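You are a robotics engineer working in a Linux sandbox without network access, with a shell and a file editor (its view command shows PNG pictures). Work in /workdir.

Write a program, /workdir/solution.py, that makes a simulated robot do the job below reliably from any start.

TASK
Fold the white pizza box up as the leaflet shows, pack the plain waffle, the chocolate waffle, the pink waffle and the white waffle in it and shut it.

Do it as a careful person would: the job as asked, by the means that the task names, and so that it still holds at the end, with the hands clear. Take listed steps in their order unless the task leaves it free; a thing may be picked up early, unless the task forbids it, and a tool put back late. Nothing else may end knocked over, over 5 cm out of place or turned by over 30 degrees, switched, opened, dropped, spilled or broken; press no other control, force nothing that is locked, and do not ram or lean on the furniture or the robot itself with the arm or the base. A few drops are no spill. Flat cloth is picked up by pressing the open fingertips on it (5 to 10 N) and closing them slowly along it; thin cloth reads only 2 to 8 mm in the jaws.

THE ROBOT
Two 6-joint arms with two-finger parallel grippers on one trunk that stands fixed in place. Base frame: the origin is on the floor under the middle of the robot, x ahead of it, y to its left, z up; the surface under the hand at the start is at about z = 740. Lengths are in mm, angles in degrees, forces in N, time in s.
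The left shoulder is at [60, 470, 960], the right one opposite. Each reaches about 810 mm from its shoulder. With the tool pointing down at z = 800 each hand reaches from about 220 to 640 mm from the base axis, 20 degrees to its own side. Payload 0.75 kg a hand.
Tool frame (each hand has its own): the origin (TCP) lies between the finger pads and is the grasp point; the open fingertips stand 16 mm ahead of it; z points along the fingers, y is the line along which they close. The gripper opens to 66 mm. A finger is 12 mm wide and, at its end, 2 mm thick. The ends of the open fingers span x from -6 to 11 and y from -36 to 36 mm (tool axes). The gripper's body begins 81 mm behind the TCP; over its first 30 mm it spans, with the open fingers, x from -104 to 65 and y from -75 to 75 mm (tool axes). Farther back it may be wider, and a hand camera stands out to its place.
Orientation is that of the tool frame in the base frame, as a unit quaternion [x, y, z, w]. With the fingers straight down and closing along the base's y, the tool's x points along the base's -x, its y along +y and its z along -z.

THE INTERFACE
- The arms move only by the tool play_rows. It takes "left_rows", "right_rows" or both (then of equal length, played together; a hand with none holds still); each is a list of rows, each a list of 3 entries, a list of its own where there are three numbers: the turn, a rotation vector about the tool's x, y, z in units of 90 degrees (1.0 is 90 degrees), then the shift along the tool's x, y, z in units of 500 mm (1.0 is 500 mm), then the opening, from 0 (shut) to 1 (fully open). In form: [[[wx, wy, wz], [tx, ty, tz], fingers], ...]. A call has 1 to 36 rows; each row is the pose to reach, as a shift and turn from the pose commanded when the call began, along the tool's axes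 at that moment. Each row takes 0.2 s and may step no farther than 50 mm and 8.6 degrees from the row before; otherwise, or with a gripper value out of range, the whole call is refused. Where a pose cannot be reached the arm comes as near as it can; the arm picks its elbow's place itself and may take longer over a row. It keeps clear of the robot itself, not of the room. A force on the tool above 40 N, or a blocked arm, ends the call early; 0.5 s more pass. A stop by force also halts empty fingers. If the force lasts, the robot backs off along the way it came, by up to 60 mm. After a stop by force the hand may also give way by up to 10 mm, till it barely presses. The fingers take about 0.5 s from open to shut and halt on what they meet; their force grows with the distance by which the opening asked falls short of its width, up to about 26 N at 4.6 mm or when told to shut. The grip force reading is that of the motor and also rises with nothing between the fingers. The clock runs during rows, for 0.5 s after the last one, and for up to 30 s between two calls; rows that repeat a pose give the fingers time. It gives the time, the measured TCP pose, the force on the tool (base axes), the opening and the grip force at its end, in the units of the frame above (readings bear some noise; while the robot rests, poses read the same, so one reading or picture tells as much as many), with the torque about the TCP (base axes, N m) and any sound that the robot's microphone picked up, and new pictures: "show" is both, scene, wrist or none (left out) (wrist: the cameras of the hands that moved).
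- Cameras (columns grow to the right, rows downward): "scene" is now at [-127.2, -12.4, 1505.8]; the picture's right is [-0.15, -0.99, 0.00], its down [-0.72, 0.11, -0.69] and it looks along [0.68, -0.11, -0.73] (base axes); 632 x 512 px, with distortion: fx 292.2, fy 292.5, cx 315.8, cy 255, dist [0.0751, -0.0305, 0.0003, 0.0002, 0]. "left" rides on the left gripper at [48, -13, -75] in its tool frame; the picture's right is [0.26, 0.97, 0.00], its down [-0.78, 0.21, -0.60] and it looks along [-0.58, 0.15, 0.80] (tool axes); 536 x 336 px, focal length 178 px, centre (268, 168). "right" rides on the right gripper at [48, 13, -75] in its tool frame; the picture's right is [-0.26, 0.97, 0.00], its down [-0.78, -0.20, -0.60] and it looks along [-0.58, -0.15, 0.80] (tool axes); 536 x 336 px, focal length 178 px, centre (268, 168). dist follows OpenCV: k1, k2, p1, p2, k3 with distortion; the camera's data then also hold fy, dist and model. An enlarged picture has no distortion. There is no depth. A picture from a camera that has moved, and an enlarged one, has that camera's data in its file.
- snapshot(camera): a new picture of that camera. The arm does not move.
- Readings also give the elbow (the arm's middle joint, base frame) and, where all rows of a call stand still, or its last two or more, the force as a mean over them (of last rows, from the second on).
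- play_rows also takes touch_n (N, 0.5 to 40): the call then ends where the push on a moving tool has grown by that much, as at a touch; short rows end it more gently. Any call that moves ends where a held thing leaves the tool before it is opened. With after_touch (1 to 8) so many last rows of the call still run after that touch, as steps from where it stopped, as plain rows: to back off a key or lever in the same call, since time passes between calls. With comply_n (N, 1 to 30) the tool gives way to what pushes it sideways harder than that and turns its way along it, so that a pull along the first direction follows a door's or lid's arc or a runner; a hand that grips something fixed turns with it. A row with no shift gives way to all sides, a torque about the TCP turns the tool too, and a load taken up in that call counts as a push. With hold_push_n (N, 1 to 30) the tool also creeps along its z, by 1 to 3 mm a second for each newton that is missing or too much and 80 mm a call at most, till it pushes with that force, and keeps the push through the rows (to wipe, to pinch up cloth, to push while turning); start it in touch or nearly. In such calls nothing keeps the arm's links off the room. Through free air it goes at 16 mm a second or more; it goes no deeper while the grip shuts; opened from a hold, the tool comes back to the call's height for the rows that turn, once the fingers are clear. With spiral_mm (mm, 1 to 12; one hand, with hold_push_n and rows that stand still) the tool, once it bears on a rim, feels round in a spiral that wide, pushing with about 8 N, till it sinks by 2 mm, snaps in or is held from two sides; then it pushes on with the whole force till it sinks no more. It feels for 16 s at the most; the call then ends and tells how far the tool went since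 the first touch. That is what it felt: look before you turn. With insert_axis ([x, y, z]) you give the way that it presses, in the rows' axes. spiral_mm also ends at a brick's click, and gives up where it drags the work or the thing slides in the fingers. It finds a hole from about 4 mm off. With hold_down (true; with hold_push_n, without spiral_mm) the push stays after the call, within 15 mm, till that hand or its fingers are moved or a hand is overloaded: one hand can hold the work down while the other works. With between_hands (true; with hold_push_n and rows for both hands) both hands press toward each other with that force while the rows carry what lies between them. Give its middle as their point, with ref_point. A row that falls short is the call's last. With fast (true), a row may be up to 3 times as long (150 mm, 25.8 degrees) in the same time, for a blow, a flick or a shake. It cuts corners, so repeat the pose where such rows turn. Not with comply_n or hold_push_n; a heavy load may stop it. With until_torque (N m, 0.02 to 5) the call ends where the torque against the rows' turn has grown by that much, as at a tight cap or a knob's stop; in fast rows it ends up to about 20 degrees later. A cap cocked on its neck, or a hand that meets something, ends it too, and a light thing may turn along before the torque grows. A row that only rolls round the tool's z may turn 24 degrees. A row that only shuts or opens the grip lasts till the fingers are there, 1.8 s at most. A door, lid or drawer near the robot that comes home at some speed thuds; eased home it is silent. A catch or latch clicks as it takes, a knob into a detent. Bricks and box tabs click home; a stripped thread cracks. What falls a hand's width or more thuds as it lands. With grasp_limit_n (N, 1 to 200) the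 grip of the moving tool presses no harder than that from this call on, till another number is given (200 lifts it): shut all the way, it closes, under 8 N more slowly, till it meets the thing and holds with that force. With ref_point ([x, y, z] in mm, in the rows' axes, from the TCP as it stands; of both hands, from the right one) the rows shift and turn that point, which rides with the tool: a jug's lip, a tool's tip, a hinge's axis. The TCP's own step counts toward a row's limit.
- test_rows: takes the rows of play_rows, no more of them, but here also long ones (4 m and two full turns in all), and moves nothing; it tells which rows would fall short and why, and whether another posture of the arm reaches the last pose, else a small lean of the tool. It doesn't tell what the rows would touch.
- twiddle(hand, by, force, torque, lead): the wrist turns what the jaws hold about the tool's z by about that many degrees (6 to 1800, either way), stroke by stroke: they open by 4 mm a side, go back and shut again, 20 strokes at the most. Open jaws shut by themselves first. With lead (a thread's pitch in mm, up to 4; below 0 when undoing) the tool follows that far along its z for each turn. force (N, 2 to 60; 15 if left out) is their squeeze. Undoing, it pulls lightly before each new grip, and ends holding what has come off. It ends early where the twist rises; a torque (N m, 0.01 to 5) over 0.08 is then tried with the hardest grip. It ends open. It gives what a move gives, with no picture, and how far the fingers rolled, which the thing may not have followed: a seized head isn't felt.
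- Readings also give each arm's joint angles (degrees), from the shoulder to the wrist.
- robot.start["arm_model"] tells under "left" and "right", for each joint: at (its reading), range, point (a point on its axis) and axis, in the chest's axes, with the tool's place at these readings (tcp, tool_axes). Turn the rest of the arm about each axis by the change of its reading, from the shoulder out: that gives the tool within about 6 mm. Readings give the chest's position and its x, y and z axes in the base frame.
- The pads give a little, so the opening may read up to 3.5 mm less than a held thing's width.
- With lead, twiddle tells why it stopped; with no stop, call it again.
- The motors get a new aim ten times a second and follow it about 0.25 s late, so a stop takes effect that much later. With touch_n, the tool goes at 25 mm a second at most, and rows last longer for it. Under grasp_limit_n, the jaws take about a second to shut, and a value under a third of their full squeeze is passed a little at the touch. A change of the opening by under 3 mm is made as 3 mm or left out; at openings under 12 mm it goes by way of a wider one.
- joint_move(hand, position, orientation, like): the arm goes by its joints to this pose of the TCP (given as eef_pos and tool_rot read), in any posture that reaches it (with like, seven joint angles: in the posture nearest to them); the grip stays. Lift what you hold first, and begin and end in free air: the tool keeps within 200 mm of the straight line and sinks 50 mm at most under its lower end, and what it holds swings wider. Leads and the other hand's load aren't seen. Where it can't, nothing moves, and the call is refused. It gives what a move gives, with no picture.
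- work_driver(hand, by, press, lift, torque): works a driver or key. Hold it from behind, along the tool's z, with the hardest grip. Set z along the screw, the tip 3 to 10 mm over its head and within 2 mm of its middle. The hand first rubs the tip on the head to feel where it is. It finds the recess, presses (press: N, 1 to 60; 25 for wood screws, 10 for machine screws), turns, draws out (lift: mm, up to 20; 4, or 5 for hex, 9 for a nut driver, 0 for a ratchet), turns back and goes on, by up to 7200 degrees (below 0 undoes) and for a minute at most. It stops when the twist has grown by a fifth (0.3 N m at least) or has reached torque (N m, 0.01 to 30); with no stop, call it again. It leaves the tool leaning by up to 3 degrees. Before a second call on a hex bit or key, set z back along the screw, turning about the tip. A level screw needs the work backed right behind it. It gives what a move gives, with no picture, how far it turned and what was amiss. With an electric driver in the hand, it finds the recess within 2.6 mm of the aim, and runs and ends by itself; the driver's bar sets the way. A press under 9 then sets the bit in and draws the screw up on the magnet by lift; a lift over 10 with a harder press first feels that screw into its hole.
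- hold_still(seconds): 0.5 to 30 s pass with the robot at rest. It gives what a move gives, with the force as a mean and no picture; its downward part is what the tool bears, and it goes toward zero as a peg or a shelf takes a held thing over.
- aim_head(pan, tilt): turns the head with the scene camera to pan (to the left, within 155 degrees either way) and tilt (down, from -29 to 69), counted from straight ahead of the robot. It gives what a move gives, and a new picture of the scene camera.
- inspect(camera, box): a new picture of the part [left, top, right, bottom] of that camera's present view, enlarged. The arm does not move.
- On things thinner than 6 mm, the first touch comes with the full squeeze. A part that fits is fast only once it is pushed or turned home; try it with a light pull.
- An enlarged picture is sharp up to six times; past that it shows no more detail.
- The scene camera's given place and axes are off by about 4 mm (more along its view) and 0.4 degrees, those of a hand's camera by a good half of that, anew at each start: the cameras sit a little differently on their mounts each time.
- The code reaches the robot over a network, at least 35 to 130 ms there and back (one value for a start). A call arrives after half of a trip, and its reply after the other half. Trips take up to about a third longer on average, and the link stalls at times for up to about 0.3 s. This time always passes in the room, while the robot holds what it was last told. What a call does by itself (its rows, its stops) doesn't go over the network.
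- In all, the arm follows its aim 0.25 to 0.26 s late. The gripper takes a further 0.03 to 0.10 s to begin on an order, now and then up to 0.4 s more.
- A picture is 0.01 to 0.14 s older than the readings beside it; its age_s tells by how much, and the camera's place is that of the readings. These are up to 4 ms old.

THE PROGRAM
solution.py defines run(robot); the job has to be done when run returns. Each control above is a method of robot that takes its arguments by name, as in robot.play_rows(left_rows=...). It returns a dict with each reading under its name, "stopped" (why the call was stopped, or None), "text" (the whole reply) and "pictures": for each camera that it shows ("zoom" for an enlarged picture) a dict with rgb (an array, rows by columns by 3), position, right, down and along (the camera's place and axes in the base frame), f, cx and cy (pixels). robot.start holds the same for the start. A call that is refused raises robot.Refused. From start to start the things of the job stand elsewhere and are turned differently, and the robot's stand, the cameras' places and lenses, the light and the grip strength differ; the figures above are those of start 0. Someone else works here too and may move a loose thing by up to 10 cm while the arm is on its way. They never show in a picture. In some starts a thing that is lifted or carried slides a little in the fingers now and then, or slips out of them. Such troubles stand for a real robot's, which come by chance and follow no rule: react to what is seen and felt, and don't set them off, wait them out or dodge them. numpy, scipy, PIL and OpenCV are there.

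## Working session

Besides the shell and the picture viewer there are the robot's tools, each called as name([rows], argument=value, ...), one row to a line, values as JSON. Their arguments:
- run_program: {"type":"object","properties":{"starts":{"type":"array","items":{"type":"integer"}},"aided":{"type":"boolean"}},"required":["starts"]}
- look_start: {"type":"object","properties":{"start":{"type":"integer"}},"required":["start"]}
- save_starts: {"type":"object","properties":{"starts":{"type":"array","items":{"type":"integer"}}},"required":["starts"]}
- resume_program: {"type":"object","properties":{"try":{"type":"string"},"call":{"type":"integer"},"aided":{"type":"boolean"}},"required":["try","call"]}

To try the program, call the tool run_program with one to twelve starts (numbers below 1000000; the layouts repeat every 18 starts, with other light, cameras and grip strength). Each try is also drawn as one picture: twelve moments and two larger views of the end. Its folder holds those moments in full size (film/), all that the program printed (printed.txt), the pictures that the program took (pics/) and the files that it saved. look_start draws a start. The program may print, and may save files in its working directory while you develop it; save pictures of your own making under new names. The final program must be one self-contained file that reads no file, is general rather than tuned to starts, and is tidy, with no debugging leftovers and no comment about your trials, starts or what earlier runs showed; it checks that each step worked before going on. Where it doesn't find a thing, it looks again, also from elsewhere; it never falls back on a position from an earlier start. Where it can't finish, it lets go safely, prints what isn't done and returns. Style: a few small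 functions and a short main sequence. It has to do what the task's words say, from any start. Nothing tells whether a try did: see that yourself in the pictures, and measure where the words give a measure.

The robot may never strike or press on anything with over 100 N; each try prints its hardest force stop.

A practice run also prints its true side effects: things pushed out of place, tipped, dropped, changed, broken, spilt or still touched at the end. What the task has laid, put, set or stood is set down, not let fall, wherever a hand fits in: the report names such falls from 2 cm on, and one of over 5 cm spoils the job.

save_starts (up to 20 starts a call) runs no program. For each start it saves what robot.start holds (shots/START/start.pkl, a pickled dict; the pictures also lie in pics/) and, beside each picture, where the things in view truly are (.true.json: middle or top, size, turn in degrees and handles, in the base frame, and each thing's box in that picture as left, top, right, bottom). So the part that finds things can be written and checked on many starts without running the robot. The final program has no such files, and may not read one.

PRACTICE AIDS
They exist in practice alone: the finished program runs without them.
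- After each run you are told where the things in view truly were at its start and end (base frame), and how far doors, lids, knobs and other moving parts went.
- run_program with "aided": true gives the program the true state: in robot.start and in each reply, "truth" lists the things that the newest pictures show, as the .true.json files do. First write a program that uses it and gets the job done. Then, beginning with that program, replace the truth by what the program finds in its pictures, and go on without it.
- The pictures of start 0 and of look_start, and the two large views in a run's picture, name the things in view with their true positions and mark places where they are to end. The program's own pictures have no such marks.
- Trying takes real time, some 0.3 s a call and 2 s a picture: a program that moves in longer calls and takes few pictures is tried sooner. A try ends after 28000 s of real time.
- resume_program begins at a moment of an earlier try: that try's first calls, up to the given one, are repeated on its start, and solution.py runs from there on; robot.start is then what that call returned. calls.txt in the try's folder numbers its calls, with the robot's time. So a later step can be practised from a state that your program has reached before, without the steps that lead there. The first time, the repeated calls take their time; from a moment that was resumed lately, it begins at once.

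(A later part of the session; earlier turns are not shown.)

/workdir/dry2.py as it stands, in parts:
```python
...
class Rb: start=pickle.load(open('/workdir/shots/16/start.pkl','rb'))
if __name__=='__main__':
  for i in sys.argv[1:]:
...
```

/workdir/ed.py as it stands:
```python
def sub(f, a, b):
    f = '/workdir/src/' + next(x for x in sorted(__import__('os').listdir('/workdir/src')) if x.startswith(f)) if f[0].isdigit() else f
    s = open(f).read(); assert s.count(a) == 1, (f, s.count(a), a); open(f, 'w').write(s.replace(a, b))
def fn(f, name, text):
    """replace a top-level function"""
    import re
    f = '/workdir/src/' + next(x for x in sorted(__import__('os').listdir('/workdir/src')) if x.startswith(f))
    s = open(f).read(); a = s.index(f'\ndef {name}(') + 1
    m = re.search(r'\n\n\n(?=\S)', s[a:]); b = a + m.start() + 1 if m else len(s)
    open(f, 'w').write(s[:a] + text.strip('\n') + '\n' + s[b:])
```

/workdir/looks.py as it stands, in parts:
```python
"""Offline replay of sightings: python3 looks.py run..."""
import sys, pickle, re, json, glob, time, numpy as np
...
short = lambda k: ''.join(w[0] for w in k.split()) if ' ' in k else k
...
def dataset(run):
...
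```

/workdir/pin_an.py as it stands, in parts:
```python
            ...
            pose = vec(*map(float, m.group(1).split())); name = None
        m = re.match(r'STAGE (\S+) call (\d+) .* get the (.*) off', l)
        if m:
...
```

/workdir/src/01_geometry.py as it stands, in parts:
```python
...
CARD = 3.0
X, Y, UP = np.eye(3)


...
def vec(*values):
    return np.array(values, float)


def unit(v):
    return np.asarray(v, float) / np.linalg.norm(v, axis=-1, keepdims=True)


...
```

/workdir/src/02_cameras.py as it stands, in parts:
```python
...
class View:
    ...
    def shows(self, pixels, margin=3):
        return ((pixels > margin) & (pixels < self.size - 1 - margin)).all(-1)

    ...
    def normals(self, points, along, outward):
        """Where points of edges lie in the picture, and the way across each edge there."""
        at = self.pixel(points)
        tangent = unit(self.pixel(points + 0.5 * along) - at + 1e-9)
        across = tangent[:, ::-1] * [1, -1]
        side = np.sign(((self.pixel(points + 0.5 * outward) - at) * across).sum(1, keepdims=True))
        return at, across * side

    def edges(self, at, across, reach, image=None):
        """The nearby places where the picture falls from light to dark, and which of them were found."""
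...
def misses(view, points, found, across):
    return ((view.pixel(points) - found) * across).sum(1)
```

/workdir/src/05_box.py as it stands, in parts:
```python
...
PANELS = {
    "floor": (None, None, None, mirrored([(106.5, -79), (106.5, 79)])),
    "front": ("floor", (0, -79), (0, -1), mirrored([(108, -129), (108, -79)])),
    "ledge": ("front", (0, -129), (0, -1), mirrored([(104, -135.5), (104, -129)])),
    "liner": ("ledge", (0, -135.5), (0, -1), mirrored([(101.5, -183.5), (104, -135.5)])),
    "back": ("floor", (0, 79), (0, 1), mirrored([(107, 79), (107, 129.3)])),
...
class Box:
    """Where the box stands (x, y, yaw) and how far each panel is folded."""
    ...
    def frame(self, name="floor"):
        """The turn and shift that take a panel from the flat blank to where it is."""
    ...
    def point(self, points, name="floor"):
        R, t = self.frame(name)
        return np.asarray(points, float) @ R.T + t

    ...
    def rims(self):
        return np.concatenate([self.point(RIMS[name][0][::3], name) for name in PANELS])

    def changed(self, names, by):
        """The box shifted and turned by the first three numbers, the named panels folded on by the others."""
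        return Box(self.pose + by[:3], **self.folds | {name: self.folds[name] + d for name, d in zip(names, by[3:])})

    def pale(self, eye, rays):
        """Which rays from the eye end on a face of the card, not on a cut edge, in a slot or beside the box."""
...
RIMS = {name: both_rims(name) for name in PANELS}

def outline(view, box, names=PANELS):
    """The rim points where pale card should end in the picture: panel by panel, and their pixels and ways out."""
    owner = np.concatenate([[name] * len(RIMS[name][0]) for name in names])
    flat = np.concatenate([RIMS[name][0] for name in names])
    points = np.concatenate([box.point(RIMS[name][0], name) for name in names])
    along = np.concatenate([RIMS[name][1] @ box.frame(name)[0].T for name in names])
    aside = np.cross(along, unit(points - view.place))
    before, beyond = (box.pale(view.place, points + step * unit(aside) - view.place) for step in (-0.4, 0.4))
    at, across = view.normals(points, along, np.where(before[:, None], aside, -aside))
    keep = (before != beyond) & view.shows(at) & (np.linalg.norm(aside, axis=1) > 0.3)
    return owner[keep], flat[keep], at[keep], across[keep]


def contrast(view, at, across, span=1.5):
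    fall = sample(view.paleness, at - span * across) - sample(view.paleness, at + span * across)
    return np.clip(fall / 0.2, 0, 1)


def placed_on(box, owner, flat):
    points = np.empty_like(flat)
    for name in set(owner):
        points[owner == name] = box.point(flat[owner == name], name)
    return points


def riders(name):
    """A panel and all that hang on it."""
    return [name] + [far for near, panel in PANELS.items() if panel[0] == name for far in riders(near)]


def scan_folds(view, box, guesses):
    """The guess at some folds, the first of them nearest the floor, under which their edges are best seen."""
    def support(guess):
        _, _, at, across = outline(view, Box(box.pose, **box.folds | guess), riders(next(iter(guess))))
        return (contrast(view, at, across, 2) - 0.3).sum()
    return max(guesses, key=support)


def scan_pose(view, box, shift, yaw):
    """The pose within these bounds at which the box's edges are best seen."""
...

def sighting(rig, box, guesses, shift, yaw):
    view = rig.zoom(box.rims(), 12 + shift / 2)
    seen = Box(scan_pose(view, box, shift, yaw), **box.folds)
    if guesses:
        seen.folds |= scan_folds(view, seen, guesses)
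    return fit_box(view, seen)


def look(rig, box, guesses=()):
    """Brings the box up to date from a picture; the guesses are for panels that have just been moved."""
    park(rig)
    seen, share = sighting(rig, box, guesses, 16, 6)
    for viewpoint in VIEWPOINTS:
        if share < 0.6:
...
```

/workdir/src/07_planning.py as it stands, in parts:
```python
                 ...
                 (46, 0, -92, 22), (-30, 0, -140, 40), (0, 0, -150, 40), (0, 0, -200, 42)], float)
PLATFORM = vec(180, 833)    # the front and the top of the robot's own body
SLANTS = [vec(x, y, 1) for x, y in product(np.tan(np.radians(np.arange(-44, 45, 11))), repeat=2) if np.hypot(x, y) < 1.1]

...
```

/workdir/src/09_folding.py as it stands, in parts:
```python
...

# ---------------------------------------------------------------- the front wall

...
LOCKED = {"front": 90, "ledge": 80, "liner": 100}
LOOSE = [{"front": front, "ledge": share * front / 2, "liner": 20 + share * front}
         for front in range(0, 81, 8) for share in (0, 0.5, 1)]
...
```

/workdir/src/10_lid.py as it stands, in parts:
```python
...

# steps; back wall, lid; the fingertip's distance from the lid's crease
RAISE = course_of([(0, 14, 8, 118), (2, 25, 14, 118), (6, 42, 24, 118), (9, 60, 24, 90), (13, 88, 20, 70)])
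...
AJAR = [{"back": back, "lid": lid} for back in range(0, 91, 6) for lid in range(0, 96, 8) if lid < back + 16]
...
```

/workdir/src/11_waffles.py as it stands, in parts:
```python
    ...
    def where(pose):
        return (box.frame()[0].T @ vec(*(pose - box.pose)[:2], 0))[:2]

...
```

```bash
cd /workdir && python3 - <<'EOF'
from ed import *
fn('05', 'outline', '''
def outline(view, box, names=PANELS):
    """The rim points where pale card should end in the picture: panel by panel, and their pixels and ways out."""
    owner = np.concatenate([[name] * len(RIMS[name][0]) for name in names])
    flat = np.concatenate([RIMS[name][0] for name in names])
    points = np.concatenate([box.point(RIMS[name][0], name) for name in names])
    along = np.concatenate([RIMS[name][1] @ box.frame(name)[0].T for name in names])
    rays = points - view.place
    aside = np.cross(along, unit(rays))
    before, beyond = (box.pale(view.place, rays + step * unit(aside)) for step in (-0.4, 0.4))
    at, across = view.normals(points, along, np.where(before[:, None], aside, -aside))
    past_robot = view.place[0] + rays[:, 0] / rays[:, 2] * (PLATFORM[1] - view.place[2]) > PLATFORM[0] + 8
    keep = (before != beyond) & view.shows(at) & (np.linalg.norm(aside, axis=1) > 0.3) & past_robot
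    return owner[keep], flat[keep], at[keep], across[keep]
''')
sub('07', "PLATFORM = vec(180, 833)    # the front and the top of the robot's own body\n", '')
sub('01', "X, Y, UP = np.eye(3)\n", "PLATFORM = np.array([180.0, 833.0])    # the front and the top of the robot's own body\nX, Y, UP = np.eye(3)\n")
fn('05', 'scan_folds', '''
def scan_folds(view, box, guesses, inertia=0):
    """The guess at some folds, the first of them nearest the floor, under which their edges are best seen."""
    def support(guess):
        _, _, at, across = outline(view, Box(box.pose, **box.folds | guess), riders(next(iter(guess))))
        return (contrast(view, at, across) - 0.3).sum() - inertia * sum(abs(guess[name] - box.folds[name]) for name in guess)
    return max(guesses, key=support)
''')
fn('05', 'fit_box', '''
def fit_box(view, box, names, reaches):
    """The box that best lies on the picture's edges if these panels may move, and the share of its edges seen there."""
    guess = box
    for reach in reaches:
        owner, flat, at, across = outline(view, box)
        found, ok = view.edges(at, across, reach, view.paleness)
        if ok.sum() < 20:
            return box, 0
        so_far = np.array([box.folds[name] - guess.folds[name] for name in names])

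        def residuals(by):
            points = placed_on(box.changed(names, by), owner[ok], flat[ok])
            return np.r_[misses(view, points, found[ok], across[ok]), (by[3:] + so_far) / 6]
        fit = least_squares(residuals, np.zeros(3 + len(names)), loss="soft_l1" if reach > 3 else "cauchy", f_scale=0.6,
                            max_nfev=8)
        box = box.changed(names, fit.x)
    return box, (np.abs(fit.fun[:ok.sum()]) < 1.2).sum() / len(at)
''')
fn('05', 'sighting', '''
def sighting(rig, box, guesses, shift, yaw):
    """The box as a new picture shows it, within these bounds of its last pose, and the share of its edges that agree."""
    view = rig.zoom(box.rims(), 12 + shift / 2)
    seen, _ = fit_box(view, Box(scan_pose(view, box, shift, yaw), **box.folds), (), (5, 3))
    if guesses:
        seen.folds |= scan_folds(view, seen, guesses)
    bent = [name for name, (parent, *_) in PANELS.items() if abs(seen.folds[name]) > 3 or seen.folds.get(parent, 0) > 30]
    for name in bent:
        span = 30 if "ear" in name and seen.folds[name] < 30 else 15
        seen.folds |= scan_folds(view, seen, [{name: seen.folds[name] + by} for by in range(-span, span + 1, 3)], 0.15)
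    return fit_box(view, seen, bent, (2.5, 2))
''')
EOF
cat >> looks.py <<'EOF'
def guesses_for(goal):
    m = re.match(r'get the (.*) off', goal)
    if m: return [{m.group(1): a} for a in range(0, 40, 4)]
    m = re.match(r'fold the (.*)', goal)
    if m: return [{m.group(1): a} for a in range(-20 * ("ear" in goal), 120, 4)]
    return [LOCKED] + LOOSE if 'front wall' in goal else AJAR if 'back wall' in goal else AJAR + [{"back": 88, "lid": 92, "flap": 88}] if 'shut' in goal else ()
class Fake:
    def __init__(s, v): s.v = v
    def zoom(s, *a): return s.v
def replay(run, first=0, quiet=False):
    rng = np.random.default_rng(0); box = None; out = []
    for d in dataset(run)[first:]:
        t = time.process_time(); prior = Box(d['old'].pose + rng.uniform(-1, 1, 3) * (6, 6, 2), **(box or d['old']).folds)
        box, share = sighting(Fake(d['view']), prior, guesses_for(d['goal']), 16, 6); out.append((d, box))
        diff = {k: v for k, v in box.folds.items() if abs(v - d['old'].folds[k]) > 4}
        if diff or share < .7 or not quiet: print(d['call'], d['goal'][:22], f"{d['share']:.2f}->{share:.2f}", box.pose - d['old'].pose, ' '.join(f"{short(k)}:{d['old'].folds[k]:.0f}>{v:.0f}" for k, v in diff.items()), d['off'].split(']')[-1], f'{time.process_time() - t:.1f}s')
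    return out
if __name__ == '__main__' and sys.argv[0].endswith('looks.py'):
    for run in sys.argv[1:]: print('==', run); replay(run, quiet=True)
EOF
(python3 looks.py 054_start0 054_start3 054_start13 > /tmp/a.txt &  python3 looks.py 054_start16 054_start7 > /tmp/b.txt; wait); cat /tmp/a.txt /tmp/b.txt | cut -c1-140
```

```text
== 054_start0
96 fold the right side 0.82->0.90 [-0.  -0.1 -0. ] rfe:0>-28 rbe:0>-24   0.5s
105 move the box 0.82->0.91 [-0.  -0.   0.1] rfe:0>-27 rbe:0>-24   0.4s
118 get the left side off  0.83->0.92 [ 0.2  0.  -0. ] rfe:0>-22 rbe:0>-24   0.4s
130 get the left side off  0.82->0.92 [0.2 0.  0. ] rfe:0>-27 rbe:0>-24   0.4s
142 get the left side off  0.80->0.92 [-0.1 -0.  -0. ] rfe:0>-28 rbe:0>-24   0.4s
154 get the left side off  0.80->0.95 [-0.1 -0.   0. ] rfe:0>-25 rbe:0>-24   0.4s
166 get the left side off  0.76->0.95 [ 0.3  0.  -0. ] rfe:0>-25 rbe:0>-23   0.4s
179 get the left side off  0.61->0.95 [-0.1 -0.   0.1] rfe:0>-25 rbe:0>-24 ls:0>9   0.4s
192 get the left side off  0.69->0.95 [-0.1 -0.1  0. ] rfe:0>-25 rbe:0>-23   0.6s
216 fold the left side 0.57->0.91 [ 0.  -0.1  0. ] rfe:0>-25 rbe:0>-23 lfe:0>-21 lbe:0>-20   0.7s
234 move the box 0.72->0.90 [ 0.  0. -0.] rfe:0>-9 rbe:0>-23 lfe:0>-20 lbe:0>-20   0.6s
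259 fold the left front ea 0.77->0.92 [-0.1 -0.  -0. ] rfe:0>-9 rbe:0>-23 lbe:0>-21   0.6s
284 fold the left back ear 0.83->0.93 [-0. -0.  0.] rfe:0>-9 rbe:0>-23   0.6s
293 move the box 0.82->0.91 [-0.  -0.1  0. ] rfe:0>-10 rbe:0>-23   0.5s
319 fold the right front e 0.86->0.91 [-0.1  0.  -0. ] rbe:0>-23   0.6s
354 move the box 0.84->0.93 [-0.1 -0.   0.1] rs:111>89 rfe:84>91   0.4s
366 get the liner off the  0.83->0.91 [-0.2 -0.1 -0. ] rs:122>89 rfe:80>91   0.6s
402 lock the front wall 0.68->0.88 [ 0. -0.  0.] ledge:42>2 liner:61>49 rs:129>89 rfe:80>90   0.9s
433 lock the front wall 0.74->0.91 [-0.2 -0.1  0.1] ledge:42>34 liner:52>43 rs:122>89 rfe:79>89   0.9s
470 lock the front wall 0.81->0.87 [ 0.1 -0.  -0. ] front:21>66 ledge:39>-1 liner:45>18 rs:122>89 rfe:79>89   0.9s
506 lock the front wall 0.74->0.84 [ 0.1 -0.  -0. ] ledge:-5>0 liner:25>20 rs:122>89 rfe:79>90   0.8s
== 054_start3
96 fold the right side 0.82->0.93 [-0.1  0.  -0. ] rfe:0>-23 rbe:0>-25  rfe=25 0.5s
105 move the box 0.83->0.93 [-0.  -0.1  0.1] rfe:0>-22 rbe:0>-25   0.4s
118 get the left side off  0.82->0.90 [ 0. -0.  0.] rfe:0>-27 rbe:0>-25   0.4s
131 get the left side off  0.82->0.93 [ 0.1  0.1 -0. ] rfe:0>-27 rbe:0>-25   0.4s
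144 get the left side off  0.82->0.94 [-0.  0. -0.] rfe:0>-24 rbe:0>-25   0.4s
157 get the left side off  0.77->0.89 [-0.1 -0.1  0.1] rfe:0>-27 rbe:0>-25   0.5s
169 get the left side off  0.69->0.85 [-0.1 -0.  -0. ] rfe:0>-27 rbe:0>-25   0.4s
181 get the left side off  0.73->0.95 [-0.1 -0.   0. ] rfe:0>-27 rbe:0>-25   0.5s
193 get the left side off  0.67->0.95 [ 0. -0.  0.] rfe:0>-27 rbe:0>-25   0.4s
206 get the left side off  0.65->0.96 [-0.  -0.1  0. ] rfe:0>-27 rbe:0>-24   0.5s
230 fold the left side 0.54->0.91 [-0.1 -0.1  0.1] rfe:0>-27 rbe:0>-24 lfe:0>-20 lbe:0>-20   0.7s
== 054_start13
93 fold the right side 0.72->0.90 [-0.   0.1  0. ] rfe:0>-19 rbe:0>-20   0.4s
102 move the box 0.74->0.85 [-0.1  0.1 -0. ] rfe:0>-22 rbe:0>-20  rfe=19 0.4s
114 get the left side off  0.72->0.82 [ 0.  0. -0.] rfe:0>-22 rbe:0>-20   0.4s
127 get the left side off  0.69->0.81 [-0.1  0.1 -0. ] rfe:0>-21 rbe:0>-19   0.4s
139 get the left side off  0.68->0.80 [-0.1  0.1  0. ] rfe:0>-21 rbe:0>-19   0.4s
152 get the left side off  0.67->0.78 [0.  0.1 0. ] rfe:0>-21 rbe:0>-19   0.4s
165 get the left side off  0.68->0.79 [ 0.   0.1 -0. ] rfe:0>-22 rbe:0>-19   0.4s
177 get the left side off  0.66->0.82 [-0.   0.1  0. ] rfe:0>-20 rbe:0>-19   0.4s
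190 get the left side off  0.66->0.83 [-0.  0.  0.] rfe:0>-20 rbe:0>-18   0.5s
202 get the left side off  0.68->0.85 [-0. -0. -0.] rfe:0>-20 rbe:0>-18   0.6s
225 fold the left side 0.58->0.82 [ 0.1 -0.1 -0. ] rfe:0>-20 rbe:0>-18 lfe:0>-20 lbe:0>-24   0.7s
240 move the box 0.69->0.88 [-0.2  0.1  0. ] rfe:0>-18 rbe:0>-19 lfe:0>-19 lbe:0>-20  rfe=14 0.6s
266 fold the left front ea 0.71->0.86 [-0.1  0.1 -0.1] rfe:0>-18 rbe:0>-20 lbe:0>-19  rfe=14 0.6s
292 fold the left back ear 0.76->0.87 [-0.1  0.1  0. ] rfe:0>-17 rbe:0>-19  rfe=14 0.6s
301 move the box 0.73->0.82 [-0.1  0.  -0. ] rfe:0>-18 rbe:0>-19  rfe=14 0.6s
327 fold the right front e 0.77->0.83 [-0.1  0.1 -0.1] rbe:0>-19   0.6s
361 move the box 0.73->0.82 [ 0.  -0.1  0. ] rs:82>89   0.5s
434 lock the front wall 0.70->0.80 [-0.1  0.   0. ] liner:75>59   0.9s
464 lock the front wall 0.76->0.79 [-0.   0.   0.1] ledge:16>21 liner:89>63   0.8s
495 lock the front wall 0.74->0.81 [0. 0. 0.] front:47>43 ledge:25>45 liner:67>42   0.9s
525 lock the front wall 0.86->0.82 [ 0.1 -0.1 -0. ] front:38>44 ledge:69>44 liner:24>44   0.9s
== 054_start16
94 fold the right side 0.83->0.93 [0.  0.  0.1] rfe:0>-23 rbe:0>-24   0.5s
103 move the box 0.84->0.93 [ 0. -0. -0.] rfe:0>-23 rbe:0>-24   0.4s
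116 get the left side off  0.83->0.92 [-0. -0. -0.] rfe:0>-23 rbe:0>-24   0.4s
129 get the left side off  0.84->0.93 [ 0.1  0.  -0. ] rfe:0>-27 rbe:0>-24   0.4s
142 get the left side off  0.80->0.94 [-0.1  0.  -0. ] rfe:0>-27 rbe:0>-24   0.4s
154 get the left side off  0.67->0.92 [-0.1 -0.  -0. ] rfe:0>-26 rbe:0>-24 ls:0>6   0.4s
167 get the left side off  0.74->0.94 [-0.  0.  0.] rfe:0>-26 rbe:0>-23   0.4s
191 fold the left side 0.65->0.93 [-0.1 -0.   0. ] rfe:0>-26 rbe:0>-24 lfe:0>-29 lbe:0>-29   0.7s
200 move the box 0.72->0.90 [-0.1 -0.1 -0. ] rfe:0>-17 rbe:0>-24 lfe:0>-29 lbe:0>-28   0.6s
225 fold the left front ea 0.77->0.91 [-0.  0. -0.] rfe:0>-17 rbe:0>-24 lbe:0>-29   0.6s
250 fold the left back ear 0.82->0.92 [-0.1  0.   0.1] rfe:0>-17 rbe:0>-24   0.6s
259 move the box 0.83->0.93 [0. 0. 0.] rfe:0>-17 rbe:0>-24   0.5s
285 fold the right front e 0.80->0.95 [ 0. -0. -0.] rs:95>80 rbe:0>-24   0.6s
310 fold the right back ea 0.84->0.92 [ 0. -0.  0.] rs:88>76   0.6s
345 get the liner off the  0.88->0.92 [-0.1  0.   0. ] liner:37>0   0.5s
== 054_start7
83 fold the left side 0.83->0.94 [0. 0. 0.] lfe:0>-18 lbe:0>-18   0.5s
92 move the box 0.79->0.91 [0.  0.1 0. ] lfe:0>-18 lbe:0>-20   0.4s
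105 get the right side off 0.80->0.94 [ 0. -0. -0.] lfe:0>-18 lbe:0>-20   0.4s
118 get the right side off 0.78->0.96 [-0.1 -0.  -0. ] lfe:0>-18 lbe:0>-20   0.4s
131 get the right side off 0.76->0.95 [-0.2  0.   0. ] lfe:0>-18 lbe:0>-17   0.4s
155 fold the right side 0.67->0.94 [-0.4  0.   0. ] rfe:0>-13 rbe:0>-13 lfe:0>-18 lbe:0>-16   0.7s
164 move the box 0.73->0.92 [-0.1  0.1  0. ] rfe:0>-13 rbe:0>-13 lfe:0>-18 lbe:0>-21   0.6s
190 fold the right front e 0.67->0.92 [-0.2  0.  -0. ] rs:94>76 rfe:94>88 rbe:0>-13 lfe:0>-18 lbe:0>-20   0.7s
215 fold the right back ea 0.75->0.94 [-0.  0. -0.] rfe:94>88 lfe:0>-18 lbe:0>-20   0.6s
224 move the box 0.78->0.92 [ 0.  0. -0.] rfe:94>88 lfe:0>-18 lbe:0>-16   0.5s
250 fold the left front ea 0.89->0.91 [ 0.  0. -0.] lbe:0>-15   0.6s
285 move the box 0.79->0.90 [-0.  0. -0.] ls:79>88   0.5s
335 lock the front wall 0.72->0.73 [0.1 0.1 0. ] ledge:42>18 liner:37>48   0.9s
366 lock the front wall 0.87->0.85 [-0.2  0.1 -0. ] front:44>51 ledge:61>21 liner:29>68   0.8s
397 lock the front wall 0.90->0.89 [-0.1 -0.  -0. ] ledge:68>55 liner:24>39   0.9s
428 lock the front wall 0.82->0.90 [-0.2  0.1 -0.1] liner:45>40   0.9s
```

```bash
cd /workdir && wc -l src/*.py && cat build.sh
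```

```text
   85 src/01_geometry.py
   66 src/02_cameras.py
   65 src/03_blank.py
  247 src/04_arms.py
  201 src/05_box.py
  117 src/06_measuring.py
   87 src/07_planning.py
  110 src/08_moves.py
  170 src/09_folding.py
   90 src/10_lid.py
  134 src/11_waffles.py
   75 src/12_main.py
 1447 total
#!/bin/bash
# ./build.sh final | ./build.sh [stop_at [run stage [extra.py]]]
cd /workdir
if [ "$1" = final ]; then cat src/*.py > solution.py; else
R=None; [ -n "$2" ] && [ "$2" != - ] && R="('$2', '$3')"
(cat src/*.py; echo; echo "STOP_AT, RESUME = ${1:-0}, $R"; cat dev/wrap.py; [ -n "$4" ] && cat dev/$4.py) > solution.py
[ "$R" != None ] && grep "^STAGE $3 " runs/$2/trace.txt; fi
python3 -m py_compile solution.py; date
```

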